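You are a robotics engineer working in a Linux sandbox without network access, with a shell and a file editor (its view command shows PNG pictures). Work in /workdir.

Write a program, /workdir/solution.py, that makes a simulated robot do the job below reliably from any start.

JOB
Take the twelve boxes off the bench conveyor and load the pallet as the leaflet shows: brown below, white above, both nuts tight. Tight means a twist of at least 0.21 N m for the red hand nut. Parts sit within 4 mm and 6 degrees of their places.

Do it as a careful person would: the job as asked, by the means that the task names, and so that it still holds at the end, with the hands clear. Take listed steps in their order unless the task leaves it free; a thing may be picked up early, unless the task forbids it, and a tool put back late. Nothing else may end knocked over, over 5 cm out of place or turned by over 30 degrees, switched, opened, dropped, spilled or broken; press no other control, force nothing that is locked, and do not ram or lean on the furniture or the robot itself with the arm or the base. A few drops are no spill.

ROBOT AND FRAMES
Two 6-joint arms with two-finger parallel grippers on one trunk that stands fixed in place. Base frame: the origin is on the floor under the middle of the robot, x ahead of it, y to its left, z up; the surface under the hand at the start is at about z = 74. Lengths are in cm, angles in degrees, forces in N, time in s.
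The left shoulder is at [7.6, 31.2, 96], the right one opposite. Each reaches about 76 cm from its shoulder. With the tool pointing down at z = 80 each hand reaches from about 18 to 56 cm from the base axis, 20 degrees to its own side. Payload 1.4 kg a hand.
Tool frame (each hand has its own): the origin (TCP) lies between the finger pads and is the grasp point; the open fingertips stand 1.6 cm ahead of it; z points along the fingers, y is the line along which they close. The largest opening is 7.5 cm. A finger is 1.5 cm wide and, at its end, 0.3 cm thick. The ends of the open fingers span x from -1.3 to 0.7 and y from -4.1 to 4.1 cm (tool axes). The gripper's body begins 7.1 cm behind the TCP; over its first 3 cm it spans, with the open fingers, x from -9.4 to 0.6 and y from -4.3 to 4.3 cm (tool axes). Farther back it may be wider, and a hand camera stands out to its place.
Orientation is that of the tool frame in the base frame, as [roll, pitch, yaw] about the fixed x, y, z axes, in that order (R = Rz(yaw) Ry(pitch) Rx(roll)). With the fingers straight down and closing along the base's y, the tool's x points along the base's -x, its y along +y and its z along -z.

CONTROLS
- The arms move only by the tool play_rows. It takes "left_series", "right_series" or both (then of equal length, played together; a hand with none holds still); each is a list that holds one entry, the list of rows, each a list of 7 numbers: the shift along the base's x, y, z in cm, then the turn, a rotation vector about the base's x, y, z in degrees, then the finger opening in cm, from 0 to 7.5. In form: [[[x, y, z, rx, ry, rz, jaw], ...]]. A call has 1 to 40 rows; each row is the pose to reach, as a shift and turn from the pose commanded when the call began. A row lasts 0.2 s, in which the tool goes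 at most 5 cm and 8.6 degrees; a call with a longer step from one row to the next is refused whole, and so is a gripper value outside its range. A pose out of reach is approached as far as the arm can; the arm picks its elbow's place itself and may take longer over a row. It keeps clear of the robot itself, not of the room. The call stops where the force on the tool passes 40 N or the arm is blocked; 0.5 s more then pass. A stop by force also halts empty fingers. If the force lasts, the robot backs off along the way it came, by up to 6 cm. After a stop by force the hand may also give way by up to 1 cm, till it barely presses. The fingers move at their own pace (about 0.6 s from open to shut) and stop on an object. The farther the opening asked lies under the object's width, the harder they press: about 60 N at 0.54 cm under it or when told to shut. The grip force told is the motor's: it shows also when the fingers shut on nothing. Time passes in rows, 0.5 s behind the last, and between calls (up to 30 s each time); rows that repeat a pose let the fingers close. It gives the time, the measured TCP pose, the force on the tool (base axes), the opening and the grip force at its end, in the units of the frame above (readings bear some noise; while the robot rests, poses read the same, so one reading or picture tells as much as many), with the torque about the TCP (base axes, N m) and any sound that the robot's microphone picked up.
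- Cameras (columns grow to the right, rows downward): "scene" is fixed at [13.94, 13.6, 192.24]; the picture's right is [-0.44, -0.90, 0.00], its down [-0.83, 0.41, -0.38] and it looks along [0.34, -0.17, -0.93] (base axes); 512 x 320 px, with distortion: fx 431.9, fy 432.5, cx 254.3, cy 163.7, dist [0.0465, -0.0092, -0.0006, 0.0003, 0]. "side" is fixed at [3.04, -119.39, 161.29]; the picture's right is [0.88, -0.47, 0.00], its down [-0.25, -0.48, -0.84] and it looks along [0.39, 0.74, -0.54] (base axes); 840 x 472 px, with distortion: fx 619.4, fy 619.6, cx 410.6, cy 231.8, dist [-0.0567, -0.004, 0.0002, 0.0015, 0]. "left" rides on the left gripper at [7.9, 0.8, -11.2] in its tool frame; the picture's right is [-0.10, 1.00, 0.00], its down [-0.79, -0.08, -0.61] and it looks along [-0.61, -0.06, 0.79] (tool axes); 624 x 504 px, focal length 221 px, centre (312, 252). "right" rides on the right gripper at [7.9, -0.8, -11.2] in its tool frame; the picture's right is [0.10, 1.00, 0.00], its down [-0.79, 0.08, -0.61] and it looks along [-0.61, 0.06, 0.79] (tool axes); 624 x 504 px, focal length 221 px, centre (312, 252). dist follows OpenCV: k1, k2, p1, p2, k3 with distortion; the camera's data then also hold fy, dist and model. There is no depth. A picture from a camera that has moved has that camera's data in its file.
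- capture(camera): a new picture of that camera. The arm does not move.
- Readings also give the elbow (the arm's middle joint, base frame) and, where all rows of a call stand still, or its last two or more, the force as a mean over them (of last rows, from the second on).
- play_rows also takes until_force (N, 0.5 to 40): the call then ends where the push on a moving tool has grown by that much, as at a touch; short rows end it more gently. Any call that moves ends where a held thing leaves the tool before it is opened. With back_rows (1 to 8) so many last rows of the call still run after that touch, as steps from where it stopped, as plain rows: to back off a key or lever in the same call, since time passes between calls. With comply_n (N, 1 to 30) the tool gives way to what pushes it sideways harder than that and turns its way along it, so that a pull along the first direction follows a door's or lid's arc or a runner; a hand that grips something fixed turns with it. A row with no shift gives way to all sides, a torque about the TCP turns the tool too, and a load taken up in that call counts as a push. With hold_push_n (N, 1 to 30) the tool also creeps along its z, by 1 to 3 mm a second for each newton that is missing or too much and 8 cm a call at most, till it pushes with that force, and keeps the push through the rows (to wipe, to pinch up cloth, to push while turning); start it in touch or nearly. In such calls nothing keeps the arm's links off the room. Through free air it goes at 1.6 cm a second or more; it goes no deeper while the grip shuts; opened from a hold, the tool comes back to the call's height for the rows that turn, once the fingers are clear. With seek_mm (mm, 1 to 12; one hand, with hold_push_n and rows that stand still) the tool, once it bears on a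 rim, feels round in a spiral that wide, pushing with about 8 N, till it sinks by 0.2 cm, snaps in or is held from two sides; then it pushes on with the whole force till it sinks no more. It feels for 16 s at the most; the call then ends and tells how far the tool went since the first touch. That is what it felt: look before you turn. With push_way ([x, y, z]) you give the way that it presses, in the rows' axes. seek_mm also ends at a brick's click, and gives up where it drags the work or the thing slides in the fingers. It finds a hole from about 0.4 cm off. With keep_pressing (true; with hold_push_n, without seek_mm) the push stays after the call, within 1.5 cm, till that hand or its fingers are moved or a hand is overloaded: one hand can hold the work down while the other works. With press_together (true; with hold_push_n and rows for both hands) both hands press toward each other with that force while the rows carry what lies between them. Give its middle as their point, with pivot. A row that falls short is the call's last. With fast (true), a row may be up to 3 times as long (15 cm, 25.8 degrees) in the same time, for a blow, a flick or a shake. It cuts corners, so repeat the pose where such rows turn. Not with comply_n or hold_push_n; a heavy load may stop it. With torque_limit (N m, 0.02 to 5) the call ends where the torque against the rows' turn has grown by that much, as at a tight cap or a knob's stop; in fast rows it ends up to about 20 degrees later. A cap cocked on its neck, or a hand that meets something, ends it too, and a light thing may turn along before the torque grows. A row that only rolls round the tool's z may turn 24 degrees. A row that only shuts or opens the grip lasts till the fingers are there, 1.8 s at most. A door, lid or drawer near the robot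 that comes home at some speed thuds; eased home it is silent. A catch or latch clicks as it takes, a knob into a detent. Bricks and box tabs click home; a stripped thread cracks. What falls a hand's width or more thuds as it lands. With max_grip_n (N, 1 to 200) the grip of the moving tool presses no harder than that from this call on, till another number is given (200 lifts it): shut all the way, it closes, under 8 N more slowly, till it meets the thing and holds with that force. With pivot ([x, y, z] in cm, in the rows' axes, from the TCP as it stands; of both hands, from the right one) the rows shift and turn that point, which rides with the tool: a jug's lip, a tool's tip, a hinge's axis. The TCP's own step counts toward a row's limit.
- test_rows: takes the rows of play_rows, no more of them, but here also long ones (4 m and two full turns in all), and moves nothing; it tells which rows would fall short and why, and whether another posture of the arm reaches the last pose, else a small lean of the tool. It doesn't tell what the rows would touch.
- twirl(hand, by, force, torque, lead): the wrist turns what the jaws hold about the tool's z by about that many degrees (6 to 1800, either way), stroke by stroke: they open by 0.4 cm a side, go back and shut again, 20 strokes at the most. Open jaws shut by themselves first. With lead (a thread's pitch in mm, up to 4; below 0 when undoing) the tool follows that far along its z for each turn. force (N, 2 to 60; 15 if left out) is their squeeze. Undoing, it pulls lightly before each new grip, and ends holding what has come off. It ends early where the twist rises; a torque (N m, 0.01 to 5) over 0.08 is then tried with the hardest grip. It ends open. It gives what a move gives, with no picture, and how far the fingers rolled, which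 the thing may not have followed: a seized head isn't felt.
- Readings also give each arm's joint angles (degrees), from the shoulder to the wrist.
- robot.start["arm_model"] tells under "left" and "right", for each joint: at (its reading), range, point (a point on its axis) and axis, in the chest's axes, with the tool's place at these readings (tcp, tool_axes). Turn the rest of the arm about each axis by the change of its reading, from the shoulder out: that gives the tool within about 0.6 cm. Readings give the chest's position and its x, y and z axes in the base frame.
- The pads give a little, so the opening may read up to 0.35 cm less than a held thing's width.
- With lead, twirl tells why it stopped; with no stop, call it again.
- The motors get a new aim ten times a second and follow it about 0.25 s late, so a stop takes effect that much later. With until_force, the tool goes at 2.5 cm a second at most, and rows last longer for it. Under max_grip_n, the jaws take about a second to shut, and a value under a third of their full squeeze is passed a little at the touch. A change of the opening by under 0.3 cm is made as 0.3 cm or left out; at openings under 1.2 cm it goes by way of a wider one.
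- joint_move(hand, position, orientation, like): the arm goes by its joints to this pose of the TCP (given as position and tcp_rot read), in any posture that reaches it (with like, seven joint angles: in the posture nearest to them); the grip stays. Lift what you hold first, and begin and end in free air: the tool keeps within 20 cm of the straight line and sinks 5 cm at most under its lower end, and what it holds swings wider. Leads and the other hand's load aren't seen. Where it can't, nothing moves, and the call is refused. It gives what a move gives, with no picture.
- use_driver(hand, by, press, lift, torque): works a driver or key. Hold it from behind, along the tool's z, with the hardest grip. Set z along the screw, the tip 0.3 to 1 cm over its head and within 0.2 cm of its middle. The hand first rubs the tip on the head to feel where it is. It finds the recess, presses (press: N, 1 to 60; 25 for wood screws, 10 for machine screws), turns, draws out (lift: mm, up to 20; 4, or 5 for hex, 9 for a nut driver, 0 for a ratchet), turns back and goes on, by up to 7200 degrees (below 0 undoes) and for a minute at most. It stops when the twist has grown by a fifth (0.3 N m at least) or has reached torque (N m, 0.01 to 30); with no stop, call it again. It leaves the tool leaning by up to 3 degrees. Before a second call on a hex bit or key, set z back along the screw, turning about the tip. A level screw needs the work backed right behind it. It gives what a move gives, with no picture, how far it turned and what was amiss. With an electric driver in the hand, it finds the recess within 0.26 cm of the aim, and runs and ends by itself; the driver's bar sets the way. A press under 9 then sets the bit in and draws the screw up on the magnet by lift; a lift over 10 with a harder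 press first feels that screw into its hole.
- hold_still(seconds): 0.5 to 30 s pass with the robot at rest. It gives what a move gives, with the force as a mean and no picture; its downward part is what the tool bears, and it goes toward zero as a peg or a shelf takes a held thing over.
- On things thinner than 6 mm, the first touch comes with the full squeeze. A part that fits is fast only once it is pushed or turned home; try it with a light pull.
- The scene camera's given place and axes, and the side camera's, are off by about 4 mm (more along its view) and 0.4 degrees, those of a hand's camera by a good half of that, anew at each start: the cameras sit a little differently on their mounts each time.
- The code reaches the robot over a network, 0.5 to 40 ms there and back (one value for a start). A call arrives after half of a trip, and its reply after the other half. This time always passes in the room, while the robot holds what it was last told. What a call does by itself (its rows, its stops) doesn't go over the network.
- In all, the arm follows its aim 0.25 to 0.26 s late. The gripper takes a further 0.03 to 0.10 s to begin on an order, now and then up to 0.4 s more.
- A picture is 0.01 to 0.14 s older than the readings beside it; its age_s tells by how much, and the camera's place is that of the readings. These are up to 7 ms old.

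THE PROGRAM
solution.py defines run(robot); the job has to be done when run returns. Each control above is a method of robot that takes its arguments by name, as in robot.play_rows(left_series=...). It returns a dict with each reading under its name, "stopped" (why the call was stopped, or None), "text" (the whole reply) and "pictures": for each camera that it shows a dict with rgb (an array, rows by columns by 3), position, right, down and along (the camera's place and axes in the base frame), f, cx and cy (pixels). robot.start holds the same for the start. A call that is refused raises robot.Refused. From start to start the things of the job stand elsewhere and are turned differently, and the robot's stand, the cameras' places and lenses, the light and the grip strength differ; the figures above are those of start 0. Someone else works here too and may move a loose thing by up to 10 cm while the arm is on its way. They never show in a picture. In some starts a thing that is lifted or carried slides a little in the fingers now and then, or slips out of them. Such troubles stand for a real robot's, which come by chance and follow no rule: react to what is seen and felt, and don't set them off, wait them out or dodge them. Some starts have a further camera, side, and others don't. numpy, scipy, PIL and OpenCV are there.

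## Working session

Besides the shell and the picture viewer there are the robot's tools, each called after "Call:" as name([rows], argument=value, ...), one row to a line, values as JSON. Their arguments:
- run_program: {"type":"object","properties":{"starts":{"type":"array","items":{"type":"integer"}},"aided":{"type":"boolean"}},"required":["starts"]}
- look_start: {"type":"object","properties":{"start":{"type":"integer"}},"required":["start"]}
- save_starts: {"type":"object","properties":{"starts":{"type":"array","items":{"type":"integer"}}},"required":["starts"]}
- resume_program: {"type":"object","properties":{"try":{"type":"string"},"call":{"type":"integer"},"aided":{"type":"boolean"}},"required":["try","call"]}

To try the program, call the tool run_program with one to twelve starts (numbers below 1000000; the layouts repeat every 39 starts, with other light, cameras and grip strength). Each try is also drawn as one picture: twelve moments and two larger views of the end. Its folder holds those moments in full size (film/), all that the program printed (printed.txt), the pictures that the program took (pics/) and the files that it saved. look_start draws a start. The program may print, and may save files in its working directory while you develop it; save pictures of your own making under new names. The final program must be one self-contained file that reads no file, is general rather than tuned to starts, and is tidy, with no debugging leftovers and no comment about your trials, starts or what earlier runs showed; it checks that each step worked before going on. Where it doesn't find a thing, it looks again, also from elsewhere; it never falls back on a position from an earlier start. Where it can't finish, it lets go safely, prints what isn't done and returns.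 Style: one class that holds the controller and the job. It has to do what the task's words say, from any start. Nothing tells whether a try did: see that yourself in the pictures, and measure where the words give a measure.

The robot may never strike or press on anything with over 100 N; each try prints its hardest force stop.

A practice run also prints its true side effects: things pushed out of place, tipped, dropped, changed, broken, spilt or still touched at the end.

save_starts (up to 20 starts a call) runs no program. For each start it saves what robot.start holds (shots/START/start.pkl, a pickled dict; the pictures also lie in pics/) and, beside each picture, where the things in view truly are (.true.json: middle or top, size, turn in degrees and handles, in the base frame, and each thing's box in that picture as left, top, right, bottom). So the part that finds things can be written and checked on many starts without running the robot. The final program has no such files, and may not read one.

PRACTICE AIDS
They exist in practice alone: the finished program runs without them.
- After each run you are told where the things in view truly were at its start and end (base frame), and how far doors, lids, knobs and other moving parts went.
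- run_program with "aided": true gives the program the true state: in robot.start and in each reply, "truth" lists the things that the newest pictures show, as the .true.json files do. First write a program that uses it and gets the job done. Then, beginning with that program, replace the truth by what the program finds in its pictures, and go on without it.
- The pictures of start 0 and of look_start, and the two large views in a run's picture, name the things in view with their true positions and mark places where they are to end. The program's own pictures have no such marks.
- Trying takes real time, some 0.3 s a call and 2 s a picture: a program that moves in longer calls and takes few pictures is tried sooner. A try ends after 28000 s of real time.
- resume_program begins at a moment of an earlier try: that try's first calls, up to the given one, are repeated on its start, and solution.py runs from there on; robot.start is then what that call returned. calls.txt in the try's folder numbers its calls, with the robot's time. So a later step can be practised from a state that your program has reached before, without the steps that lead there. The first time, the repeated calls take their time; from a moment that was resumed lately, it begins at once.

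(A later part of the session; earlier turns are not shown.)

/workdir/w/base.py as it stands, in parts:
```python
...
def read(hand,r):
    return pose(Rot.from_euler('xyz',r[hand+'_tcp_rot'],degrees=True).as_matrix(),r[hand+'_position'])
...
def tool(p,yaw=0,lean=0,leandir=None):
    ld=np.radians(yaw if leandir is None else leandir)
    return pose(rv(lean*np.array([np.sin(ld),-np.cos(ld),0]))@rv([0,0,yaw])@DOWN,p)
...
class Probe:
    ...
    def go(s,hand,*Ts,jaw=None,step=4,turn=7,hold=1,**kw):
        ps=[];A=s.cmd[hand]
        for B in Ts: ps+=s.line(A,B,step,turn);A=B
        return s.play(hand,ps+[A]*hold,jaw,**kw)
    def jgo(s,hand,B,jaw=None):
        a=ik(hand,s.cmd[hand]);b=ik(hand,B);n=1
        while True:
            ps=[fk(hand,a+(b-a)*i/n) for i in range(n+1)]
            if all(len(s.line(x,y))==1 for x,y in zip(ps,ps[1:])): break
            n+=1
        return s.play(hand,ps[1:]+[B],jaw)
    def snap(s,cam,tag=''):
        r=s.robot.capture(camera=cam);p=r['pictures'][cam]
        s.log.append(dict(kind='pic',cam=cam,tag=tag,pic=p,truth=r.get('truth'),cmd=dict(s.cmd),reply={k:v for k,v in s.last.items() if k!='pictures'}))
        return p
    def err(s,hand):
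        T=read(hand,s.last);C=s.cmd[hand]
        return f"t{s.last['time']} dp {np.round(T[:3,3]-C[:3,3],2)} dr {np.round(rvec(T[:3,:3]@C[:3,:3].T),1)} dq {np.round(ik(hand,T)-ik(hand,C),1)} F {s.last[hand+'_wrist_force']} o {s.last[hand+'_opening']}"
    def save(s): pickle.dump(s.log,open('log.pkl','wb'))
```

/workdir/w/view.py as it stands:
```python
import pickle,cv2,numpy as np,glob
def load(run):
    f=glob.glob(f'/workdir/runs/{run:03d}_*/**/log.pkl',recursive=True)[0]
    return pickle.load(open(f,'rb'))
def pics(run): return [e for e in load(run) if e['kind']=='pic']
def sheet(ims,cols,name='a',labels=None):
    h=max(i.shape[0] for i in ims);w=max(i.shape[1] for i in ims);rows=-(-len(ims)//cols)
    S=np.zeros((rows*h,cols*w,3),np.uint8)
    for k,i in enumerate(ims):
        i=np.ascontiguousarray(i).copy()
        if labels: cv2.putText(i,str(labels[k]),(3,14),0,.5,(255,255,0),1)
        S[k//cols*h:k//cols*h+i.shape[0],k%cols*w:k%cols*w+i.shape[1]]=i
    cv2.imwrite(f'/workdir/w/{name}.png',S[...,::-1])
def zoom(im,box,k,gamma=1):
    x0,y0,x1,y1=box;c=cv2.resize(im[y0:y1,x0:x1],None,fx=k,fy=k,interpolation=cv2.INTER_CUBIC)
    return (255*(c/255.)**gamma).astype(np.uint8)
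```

View /workdir/w/a.png

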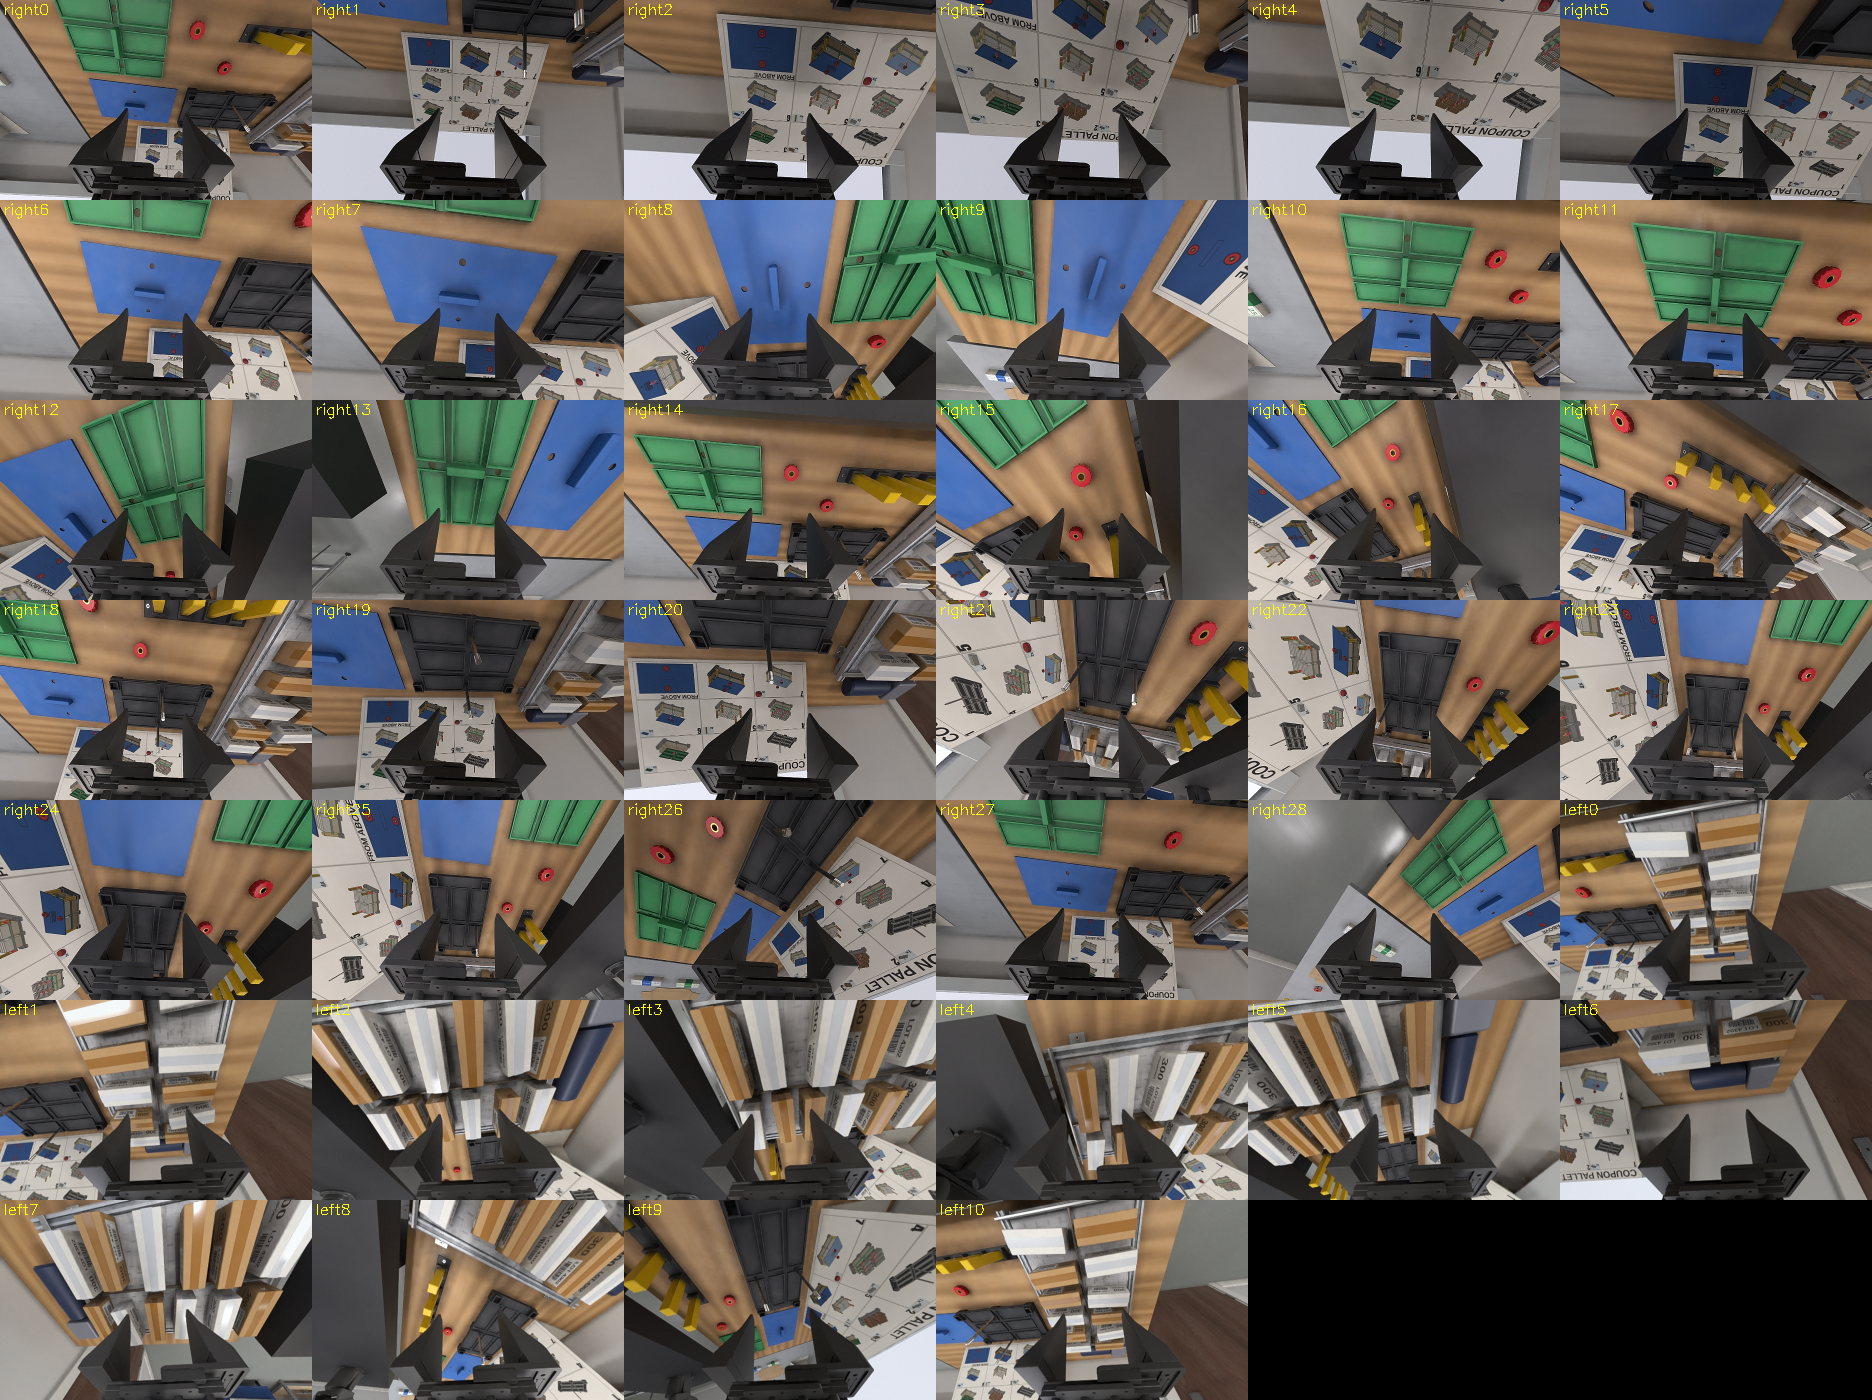

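```bash
cd /workdir/w; python3 -c "
from view import *
P=pics(5)
sheet([zoom(P[3]['pic']['rgb'],(40,0,560,270),3,.6)[::-1,::-1],zoom(P[2]['pic']['rgb'],(104,10,624,190),3,.6)[::-1,::-1]],1,'a')
im=cv2.imread('a.png');cv2.imwrite('a.png',im[:1350])
sheet([zoom(P[19]['pic']['rgb'],(140,0,460,210),3,.55),zoom(P[24]['pic']['rgb'],(160,150,400,307),4,.55),zoom(P[22]['pic']['rgb'],(150,50,470,260),3,.55),zoom(P[38]['pic']['rgb'],(140,0,460,210),3,.55)],2,'b')
"
```

```text
(no output)
```

View /workdir/w/a.png

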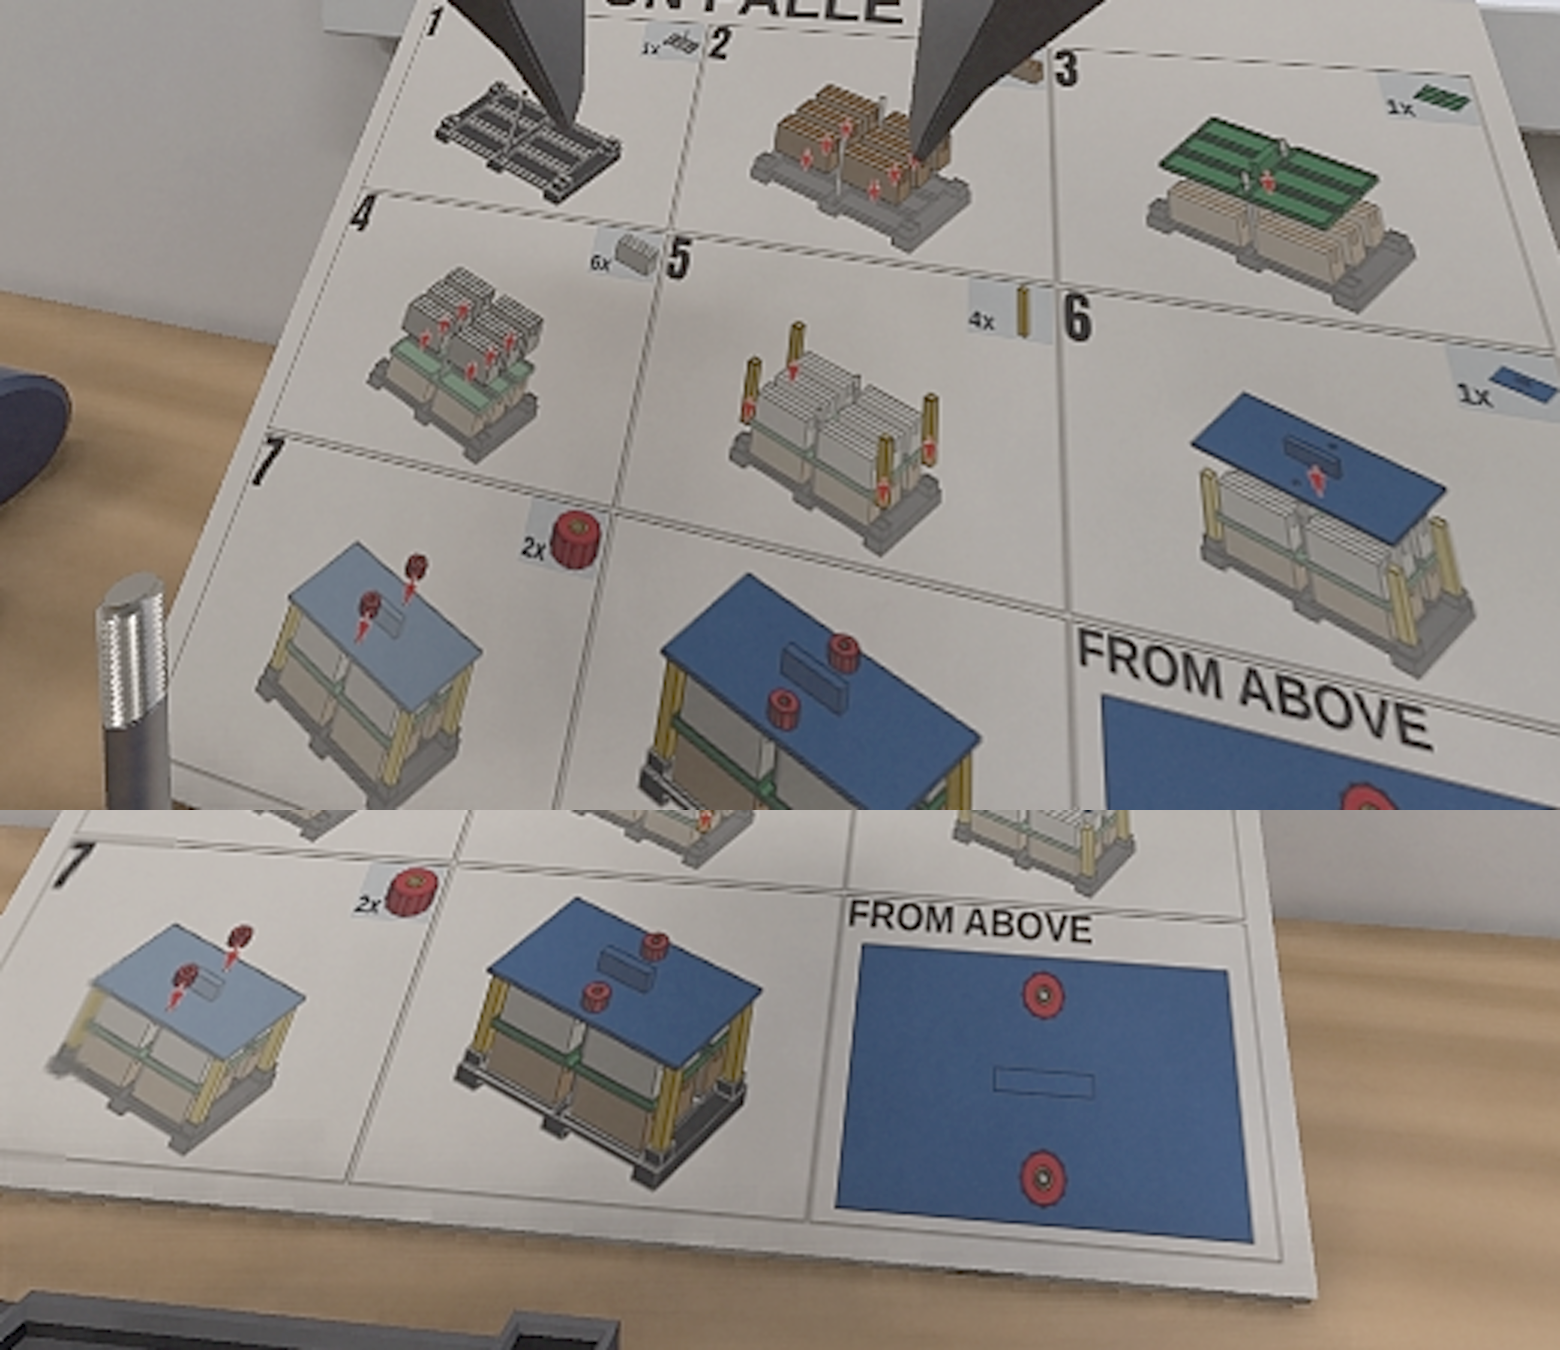

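View /workdir/w/b.png

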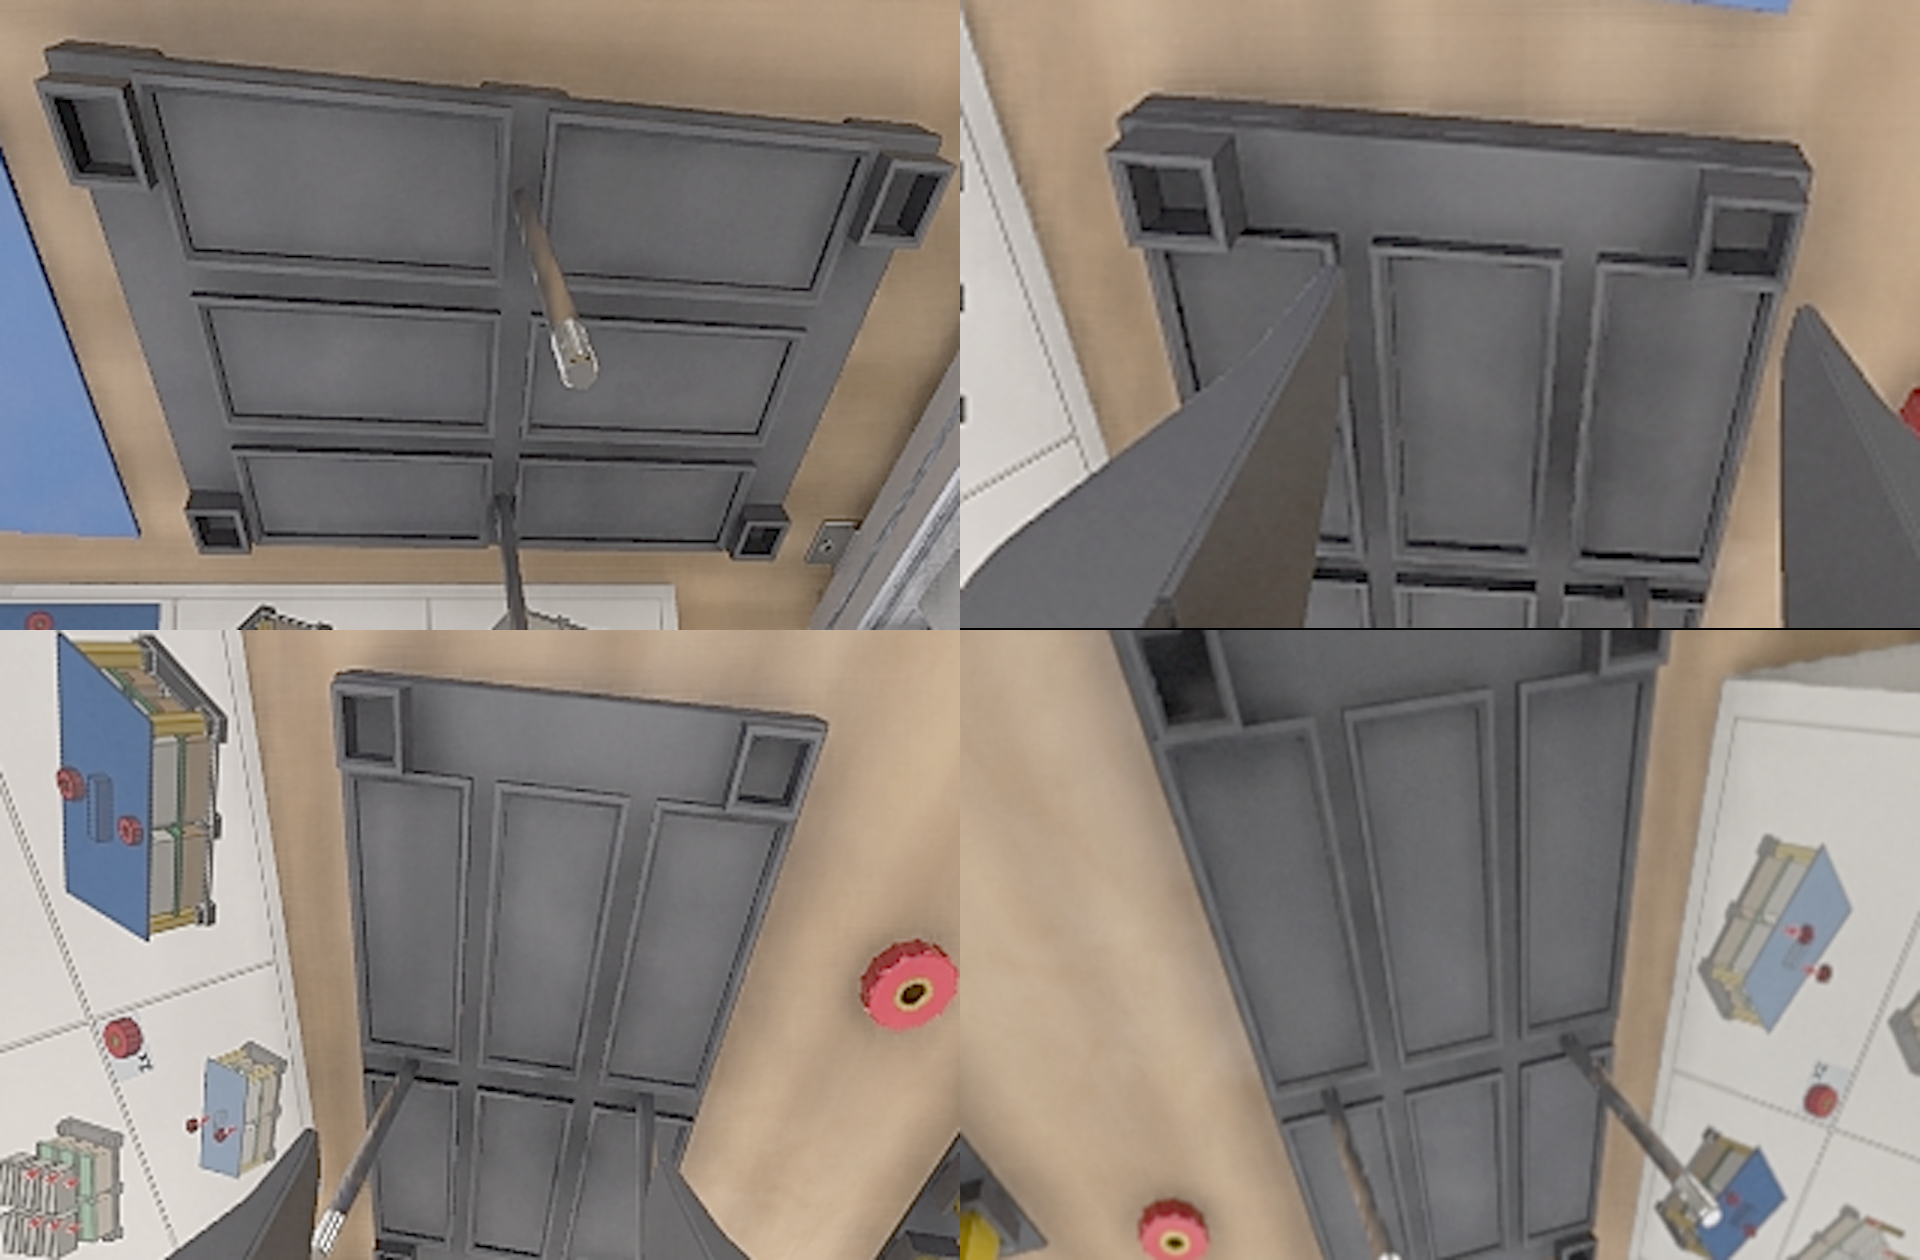

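```bash
cd /workdir/w; python3 -c "
from view import *
P=pics(5)
sheet([zoom(P[11]['pic']['rgb'],(190,30,574,282),2.5,.7),zoom(P[17]['pic']['rgb'],(180,40,500,250),3,.6),zoom(P[7]['pic']['rgb'],(90,30,474,282),2.5,.7),zoom(P[37]['pic']['rgb'],(140,0,524,252),2.5,.7)],2,'b')
"
```

```text
(no output)
```

View /workdir/w/b.png

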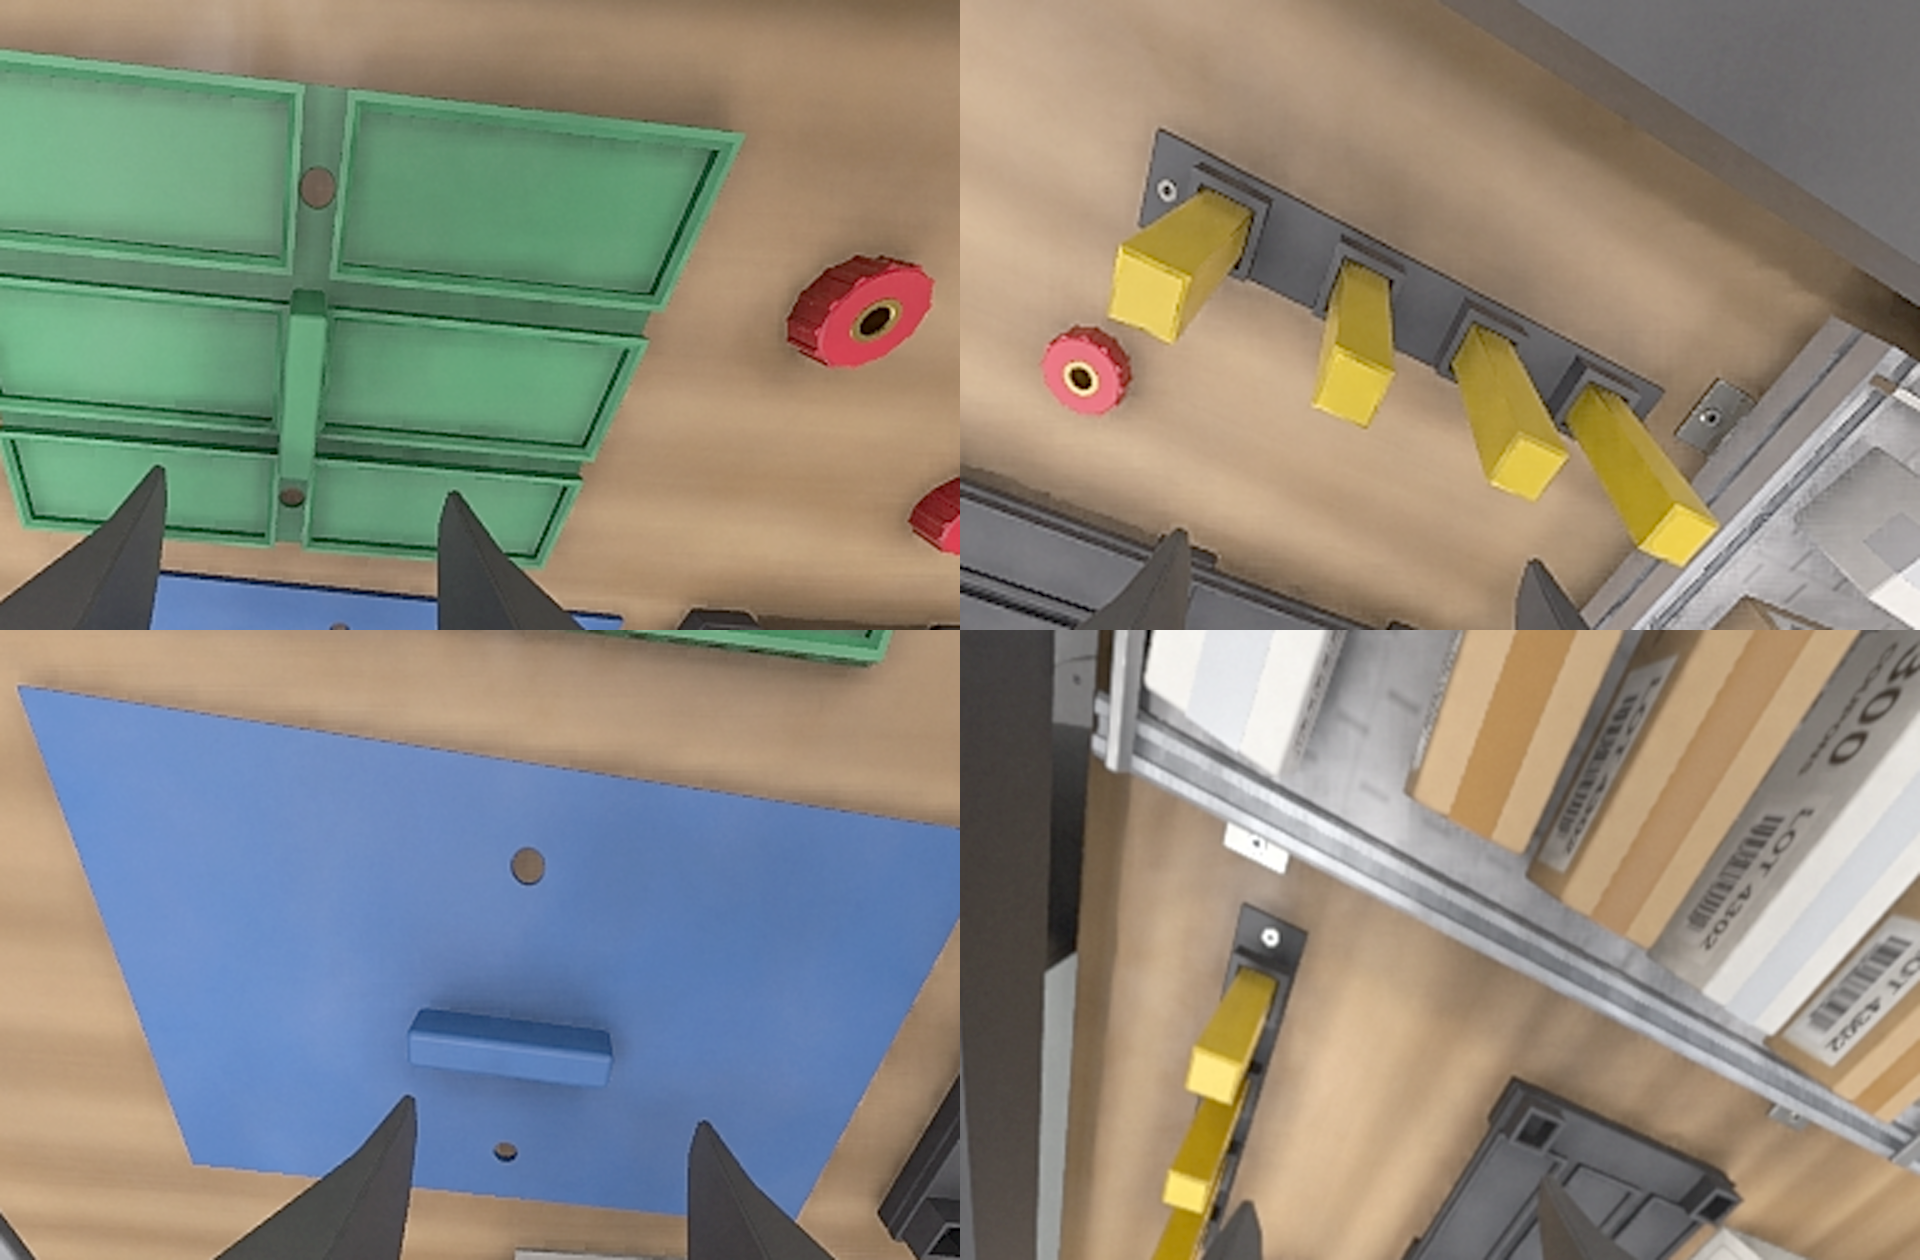

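```bash
cd /workdir; cat > w/e2.py <<'EOF'
def run(robot):
    P=Probe(robot);h='left'
    for (x,y),tx in (((22.3,32.9),40),((22.5,20.8),28)):
        P.jgo(h,tool((x,y,90),-90),jaw=6);P.snap(h,'above')
        P.go(h,tool((x,y,83),-90),step=2);print(P.err(h));P.snap(h,'around')
        P.go(h,jaw=0,hold=2,max_grip_n=30);print(P.err(h),P.last['left_gripper_force']);P.snap(h,'shut')
        P.go(h,tool((x,y,92),-90),step=2);print(P.err(h));P.snap(h,'lift')
        P.jgo(h,tool((tx,46,92),0));P.go(h,tool((tx,46,80),0));print(P.err(h));P.snap(h,'low')
        P.go(h,tool((tx,46,77),0),step=.4,until_force=8);print(P.err(h),P.last['left_position'])
        P.cmd[h]=read(h,P.last)
        P.go(h,jaw=6,hold=2);print(P.err(h));P.go(h,tool((tx,46,92),0));print(P.err(h))
    robot.hold_still(seconds=5)
    P.snap('scene');print([t['centre'][0] for t in P.log[-1]['truth']])
    h='right'
    P.jgo(h,tool((40.7,-6.1,93),30))
    for j in (6,4,2,0,4):
        P.go(h,jaw=j,hold=1);print(P.err(h));P.snap(h,'jaw')
    P.go(h,tool((40.7,-6.1,86),30),step=2)
    P.go(h,jaw=0,hold=2,max_grip_n=30);print(P.err(h));P.snap(h,'rod')
    P.go(h,tool((32.7,-6.1,86),30),step=.8);print(P.err(h));P.snap(h,'rod');P.snap('side')
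    P.go(h,jaw=5,hold=2);P.go(h,tool((32.7,-6.1,96),30))
    P.snap('scene');P.snap('side');P.save()
EOF
cat w/base.py w/e2.py > solution.py
```

```text
(no output)
```

Call:
run_program(starts=[6], aided=true)

```text
start 6: the program ran to its end; ended at 60 s after 51 calls; force stops 0; side effects: none; picture: runs/006_start6/film.png
truly, at the start (base frame, cm): transit pallet middle [46.3, -6.1, 81.8], turned -90.0 degrees; brown coupon box middle [22.3, 32.9, 81.7], turned -90.0 degrees; white coupon box middle [27.8, 33.7, 81.7], turned -89.0 degrees; white coupon box middle [35.7, 33.0, 81.7], turned -95.0 degrees; brown coupon box middle [41.5, 33.2, 81.7], turned -91.0 degrees; white coupon box middle [48.1, 34.4, 81.9], turned 99.0 degrees; brown coupon box middle [54.3, 32.8, 81.7], turned -91.0 degrees; white coupon box middle [22.5, 20.8, 81.7], turned -96.0 degrees; brown coupon box middle [28.9, 21.7, 81.7], turned -88.0 degrees; brown coupon box middle [34.3, 21.3, 81.7], turned -90.0 degrees; white coupon box middle [40.6, 21.0, 81.7], turned -92.0 degrees; brown coupon box middle [48.1, 20.3, 81.7], turned -92.0 degrees; white coupon box middle [54.3, 21.2, 81.7], turned -91.0 degrees; layer plate middle [27.4, -40.2, 75.8], turned -91.0 degrees; corner post middle [24.0, 7.3, 80.2], turned -90.0 degrees; corner post middle [24.0, 2.1, 80.2], turned -90.0 degrees
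truly, at the end (base frame, cm): transit pallet middle [41.3, -7.4, 81.8], turned -109.0 degrees; brown coupon box middle [39.8, 46.5, 76.7], turned -1.0 degrees; white coupon box middle [27.9, 33.7, 81.7], turned -89.0 degrees; white coupon box middle [35.7, 33.0, 81.7], turned -95.0 degrees; brown coupon box middle [41.5, 33.2, 81.7], turned -91.0 degrees; white coupon box middle [48.1, 34.4, 81.9], turned 99.0 degrees; brown coupon box middle [54.3, 32.8, 81.7], turned -91.0 degrees; white coupon box middle [26.7, 47.0, 76.7], turned -3.0 degrees; brown coupon box middle [28.9, 21.7, 81.7], turned -88.0 degrees; brown coupon box middle [34.3, 21.3, 81.7], turned -90.0 degrees; white coupon box middle [40.6, 21.0, 81.7], turned -92.0 degrees; brown coupon box middle [48.1, 20.3, 81.7], turned -92.0 degrees; white coupon box middle [54.3, 21.2, 81.7], turned -91.0 degrees; layer plate middle [27.4, -40.2, 75.8], turned -91.0 degrees; corner post middle [24.0, 7.3, 80.2], turned -90.0 degrees; corner post middle [24.0, 2.1, 80.2], turned -90.0 degrees
e tool got"]
stopped stopped in row 9 (left hand): the force on the tool changed by as much as was asked; the commanded pose now lies on the row's line, as far along as the tool got
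t15.9 dp [ 0.15 -0.18  1.28] dr [-0.2 -0.4 -0.2] dq [-0.2 -1.7 -0.4  1.8 -0.3  0. ] F [-0.5, -0.2, -0.3] o 3.56 [40.15, 45.82, 78.28]
t17.1 dp [0.01 0.03 0.  ] dr [0. 0. 0.] dq [ 0.   0.  -0.1  0.  -0.   0. ] F [-1.5, -1.1, -0.3] o 5.97
t18.6 dp [ 0.2  -0.08 -0.44] dr [-0.1  0.2 -0.1] dq [-0.2  0.7 -0.1 -0.4 -0.  -0.1] F [0.0, -0.4, -0.5] o 5.97
t23.5 dp [ 0.   -0.02 -0.25] dr [-0.1 -0.   0.1] dq [ 0.   0.4  0.3 -0.8 -0.1 -0.1] F [0.2, -0.2, 1.4] o 5.97
t25.5 dp [ 0.02 -0.02 -0.25] dr [-0.1  0.  -0.2] dq [ 0.   0.4  0.3 -0.8 -0.1  0.2] F [0.0, 0.4, 0.3] o 3.65 27.0
t27.3 dp [-0.17  0.08 -0.56] dr [-0.2  0.2 -0.1] dq [ 0.1 -0.1  1.3 -1.2 -0.3  0.2] F [1.0, 0.1, -3.1] o 3.62
t32.0 dp [ 0.07  0.11 -0.15] dr [0.2 0.  0.1] dq [ 0.   0.4 -0.1 -0.4  0.2 -0.1] F [1.1, 0.3, -0.8] o 3.59
left 34.4 ["stopped in row 9 (left hand): the force on the tool changed by as much as was asked; the commanded pose now lies on the row's line, as far along as the tool got"]
stopped stopped in row 9 (left hand): the force on the tool changed by as much as was asked; the commanded pose now lies on the row's line, as far along as the tool got
t34.4 dp [0.06 0.05 0.82] dr [ 0.2  0.2 -0.2] dq [-0.2 -1.2 -0.7  1.9  0.3  0. ] F [0.1, 0.2, -1.4] o 3.59 [28.06, 46.05, 77.82]
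t35.5 dp [0.01 0.02 0.01] dr [0. 0. 0.] dq [ 0.   0.  -0.1  0.   0.   0. ] F [-1.2, -0.6, -0.8] o 5.99
t37.1 dp [-0.08  0.05 -0.41] dr [ 0.   0.1 -0.1] dq [ 0.1  0.2  0.7 -0.9  0.1  0.2] F [0.0, 0.0, -1.0] o 5.99
[46.3, 39.8, 27.9, 35.7, 41.5, 48.1, 54.3, 26.7, 28.9, 34.3, 40.6, 48.1, 54.3, 27.4, 24.0, 24.0]
t45.9 dp [0.12 0.07 0.06] dr [ 0.2 -0.2  0.1] dq [-0.   0.1 -0.3 -0.1  0.1 -0.1] F [0.4, 0.0, 0.9] o 5.99
t46.9 dp [0.11 0.07 0.06] dr [ 0.2 -0.2  0.1] dq [-0.   0.  -0.3 -0.1  0.1 -0.1] F [-0.5, 0.0, 0.0] o 4.0
t47.9 dp [0.11 0.07 0.06] dr [ 0.2 -0.2  0.1] dq [-0.   0.  -0.3 -0.1  0.1 -0.1] F [-0.6, 0.2, 0.3] o 2.0
t48.9 dp [0.11 0.07 0.06] dr [ 0.2 -0.2  0.1] dq [-0.   0.  -0.3 -0.1  0.1 -0.1] F [0.0, -0.3, -1.1] o 0.0
t49.8 dp [0.11 0.07 0.06] dr [ 0.2 -0.2  0.1] dq [-0.   0.  -0.3 -0.1  0.1 -0.1] F [0.2, 0.4, -0.2] o 4.0
t54.1 dp [-0.17 -0.05 -0.02] dr [0.1 0.2 0.2] dq [ 0.  -0.4  0.7 -0.3  0.2 -0.2] F [-5.0, -3.7, 0.9] o 0.78
t56.9 dp [2.3  0.39 0.06] dr [ 1.9 -4.5 -0.3] dq [-1.1 -0.1 -0.6 -3.9 -1.4 -0.8] F [4.8, -0.1, 0.4] o 0.73
```

```bash
cd /workdir/w; python3 -c "
from view import *
S=[pickle.load(open(f'../shots/{i}/start.pkl','rb')) for i in range(39)]
sheet([cv2.resize(s['pictures']['scene']['rgb'],None,fx=.6,fy=.6,interpolation=cv2.INTER_AREA) for s in S],6,'a',range(39))
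print(sum('side' in s['pictures'] for s in S))
"
```

```text
39
```

View /workdir/w/a.png

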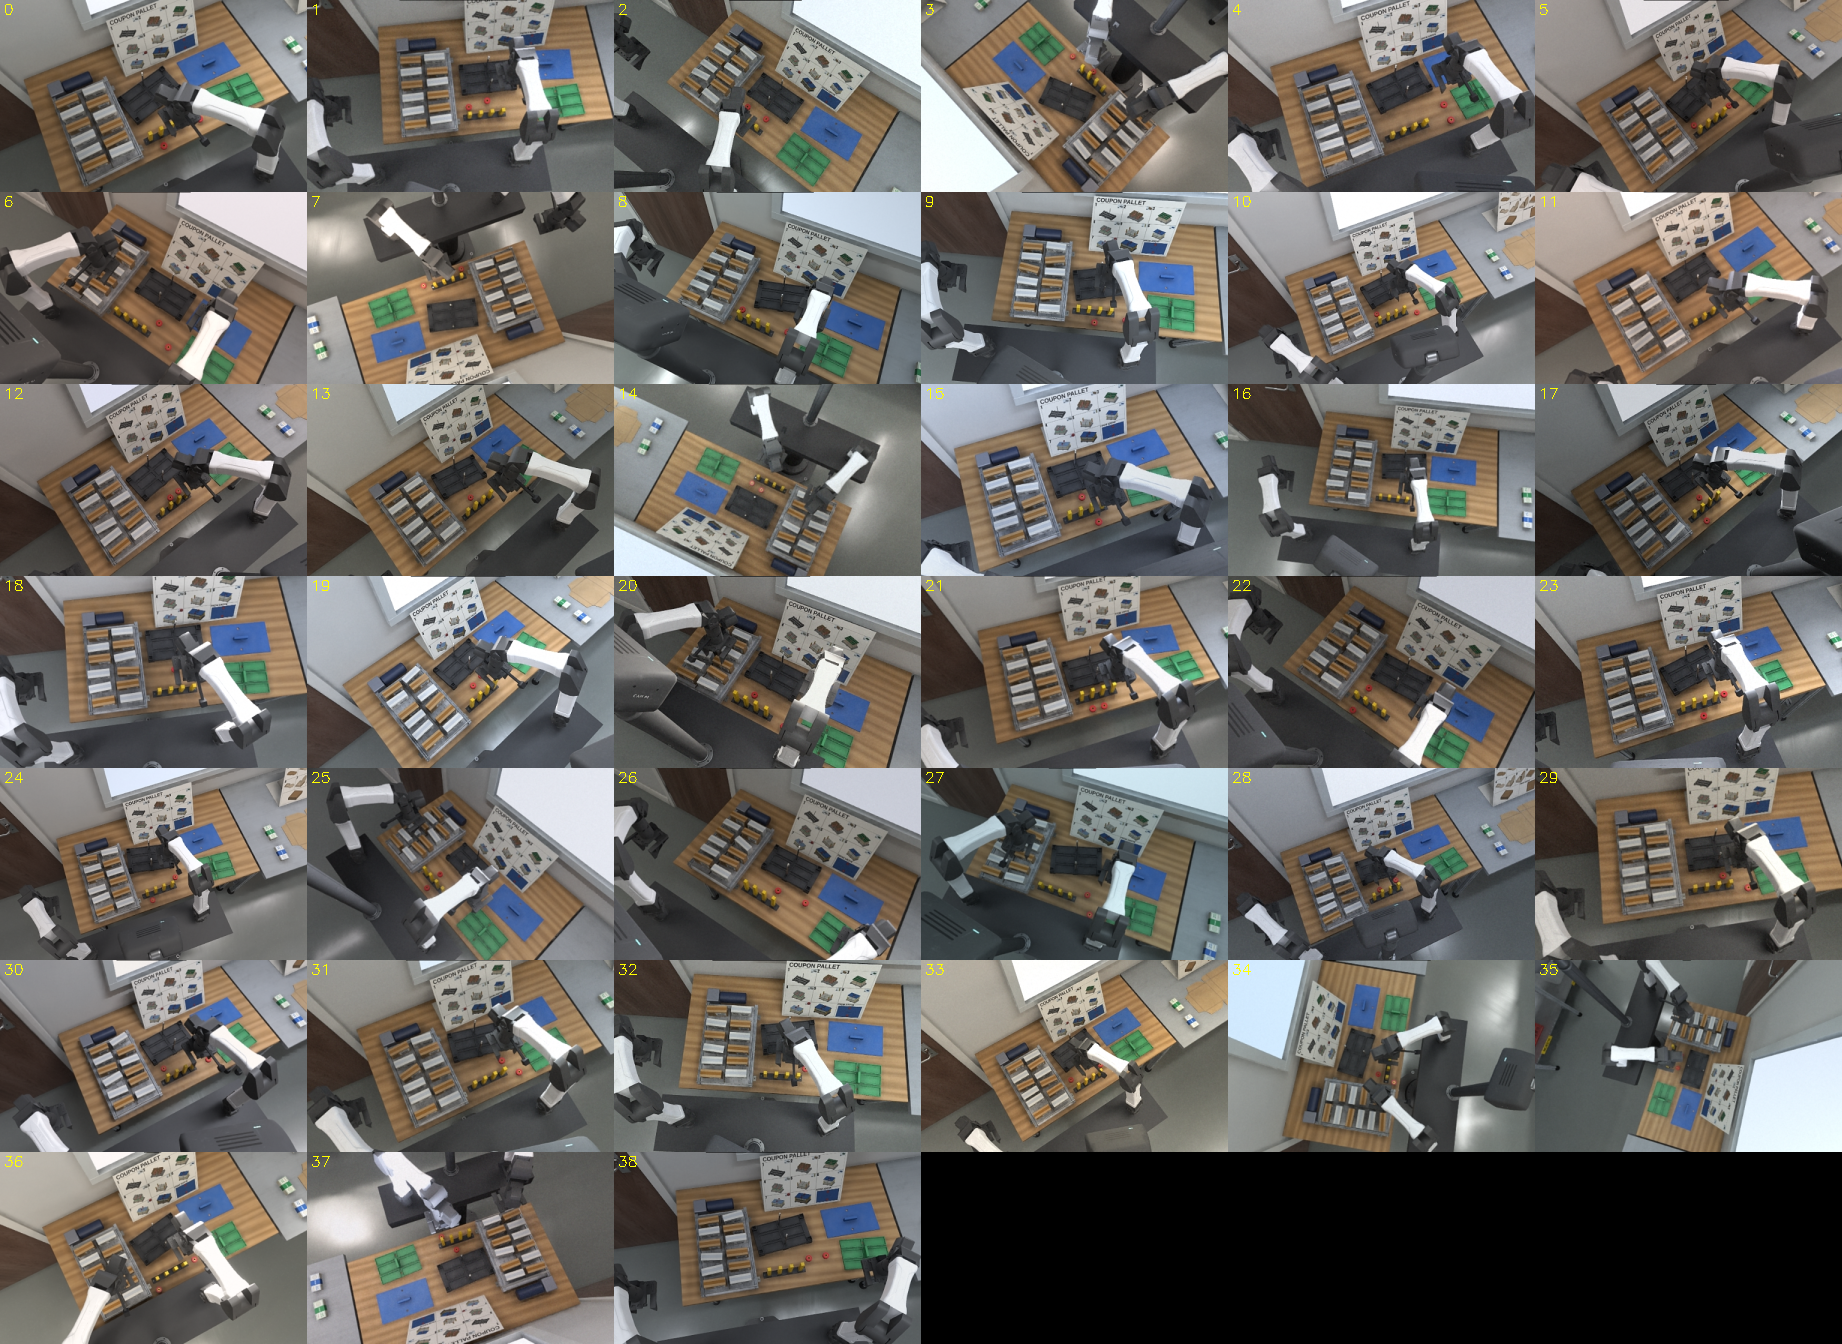

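```bash
cd /workdir/w; python3 -c "
from view import *
P=pics(6)
print([(i,e['cam'],e['tag']) for i,e in enumerate(P)])
sheet([zoom(P[11]['pic']['rgb'],(140,190,460,400),3,.45),zoom(P[14]['pic']['rgb'],(140,190,460,400),3,.45),zoom(P[4]['pic']['rgb'],(72,50,552,365),2,.7),zoom(P[18]['pic']['rgb'],(260,90,580,300),3,.5)],2,'b')
"
```

```text
[(0, 'left', 'above'), (1, 'left', 'around'), (2, 'left', 'shut'), (3, 'left', 'lift'), (4, 'left', 'low'), (5, 'left', 'above'), (6, 'left', 'around'), (7, 'left', 'shut'), (8, 'left', 'lift'), (9, 'left', 'low'), (10, 'scene', ''), (11, 'right', 'jaw'), (12, 'right', 'jaw'), (13, 'right', 'jaw'), (14, 'right', 'jaw'), (15, 'right', 'jaw'), (16, 'right', 'rod'), (17, 'right', 'rod'), (18, 'side', ''), (19, 'scene', ''), (20, 'side', '')]
```

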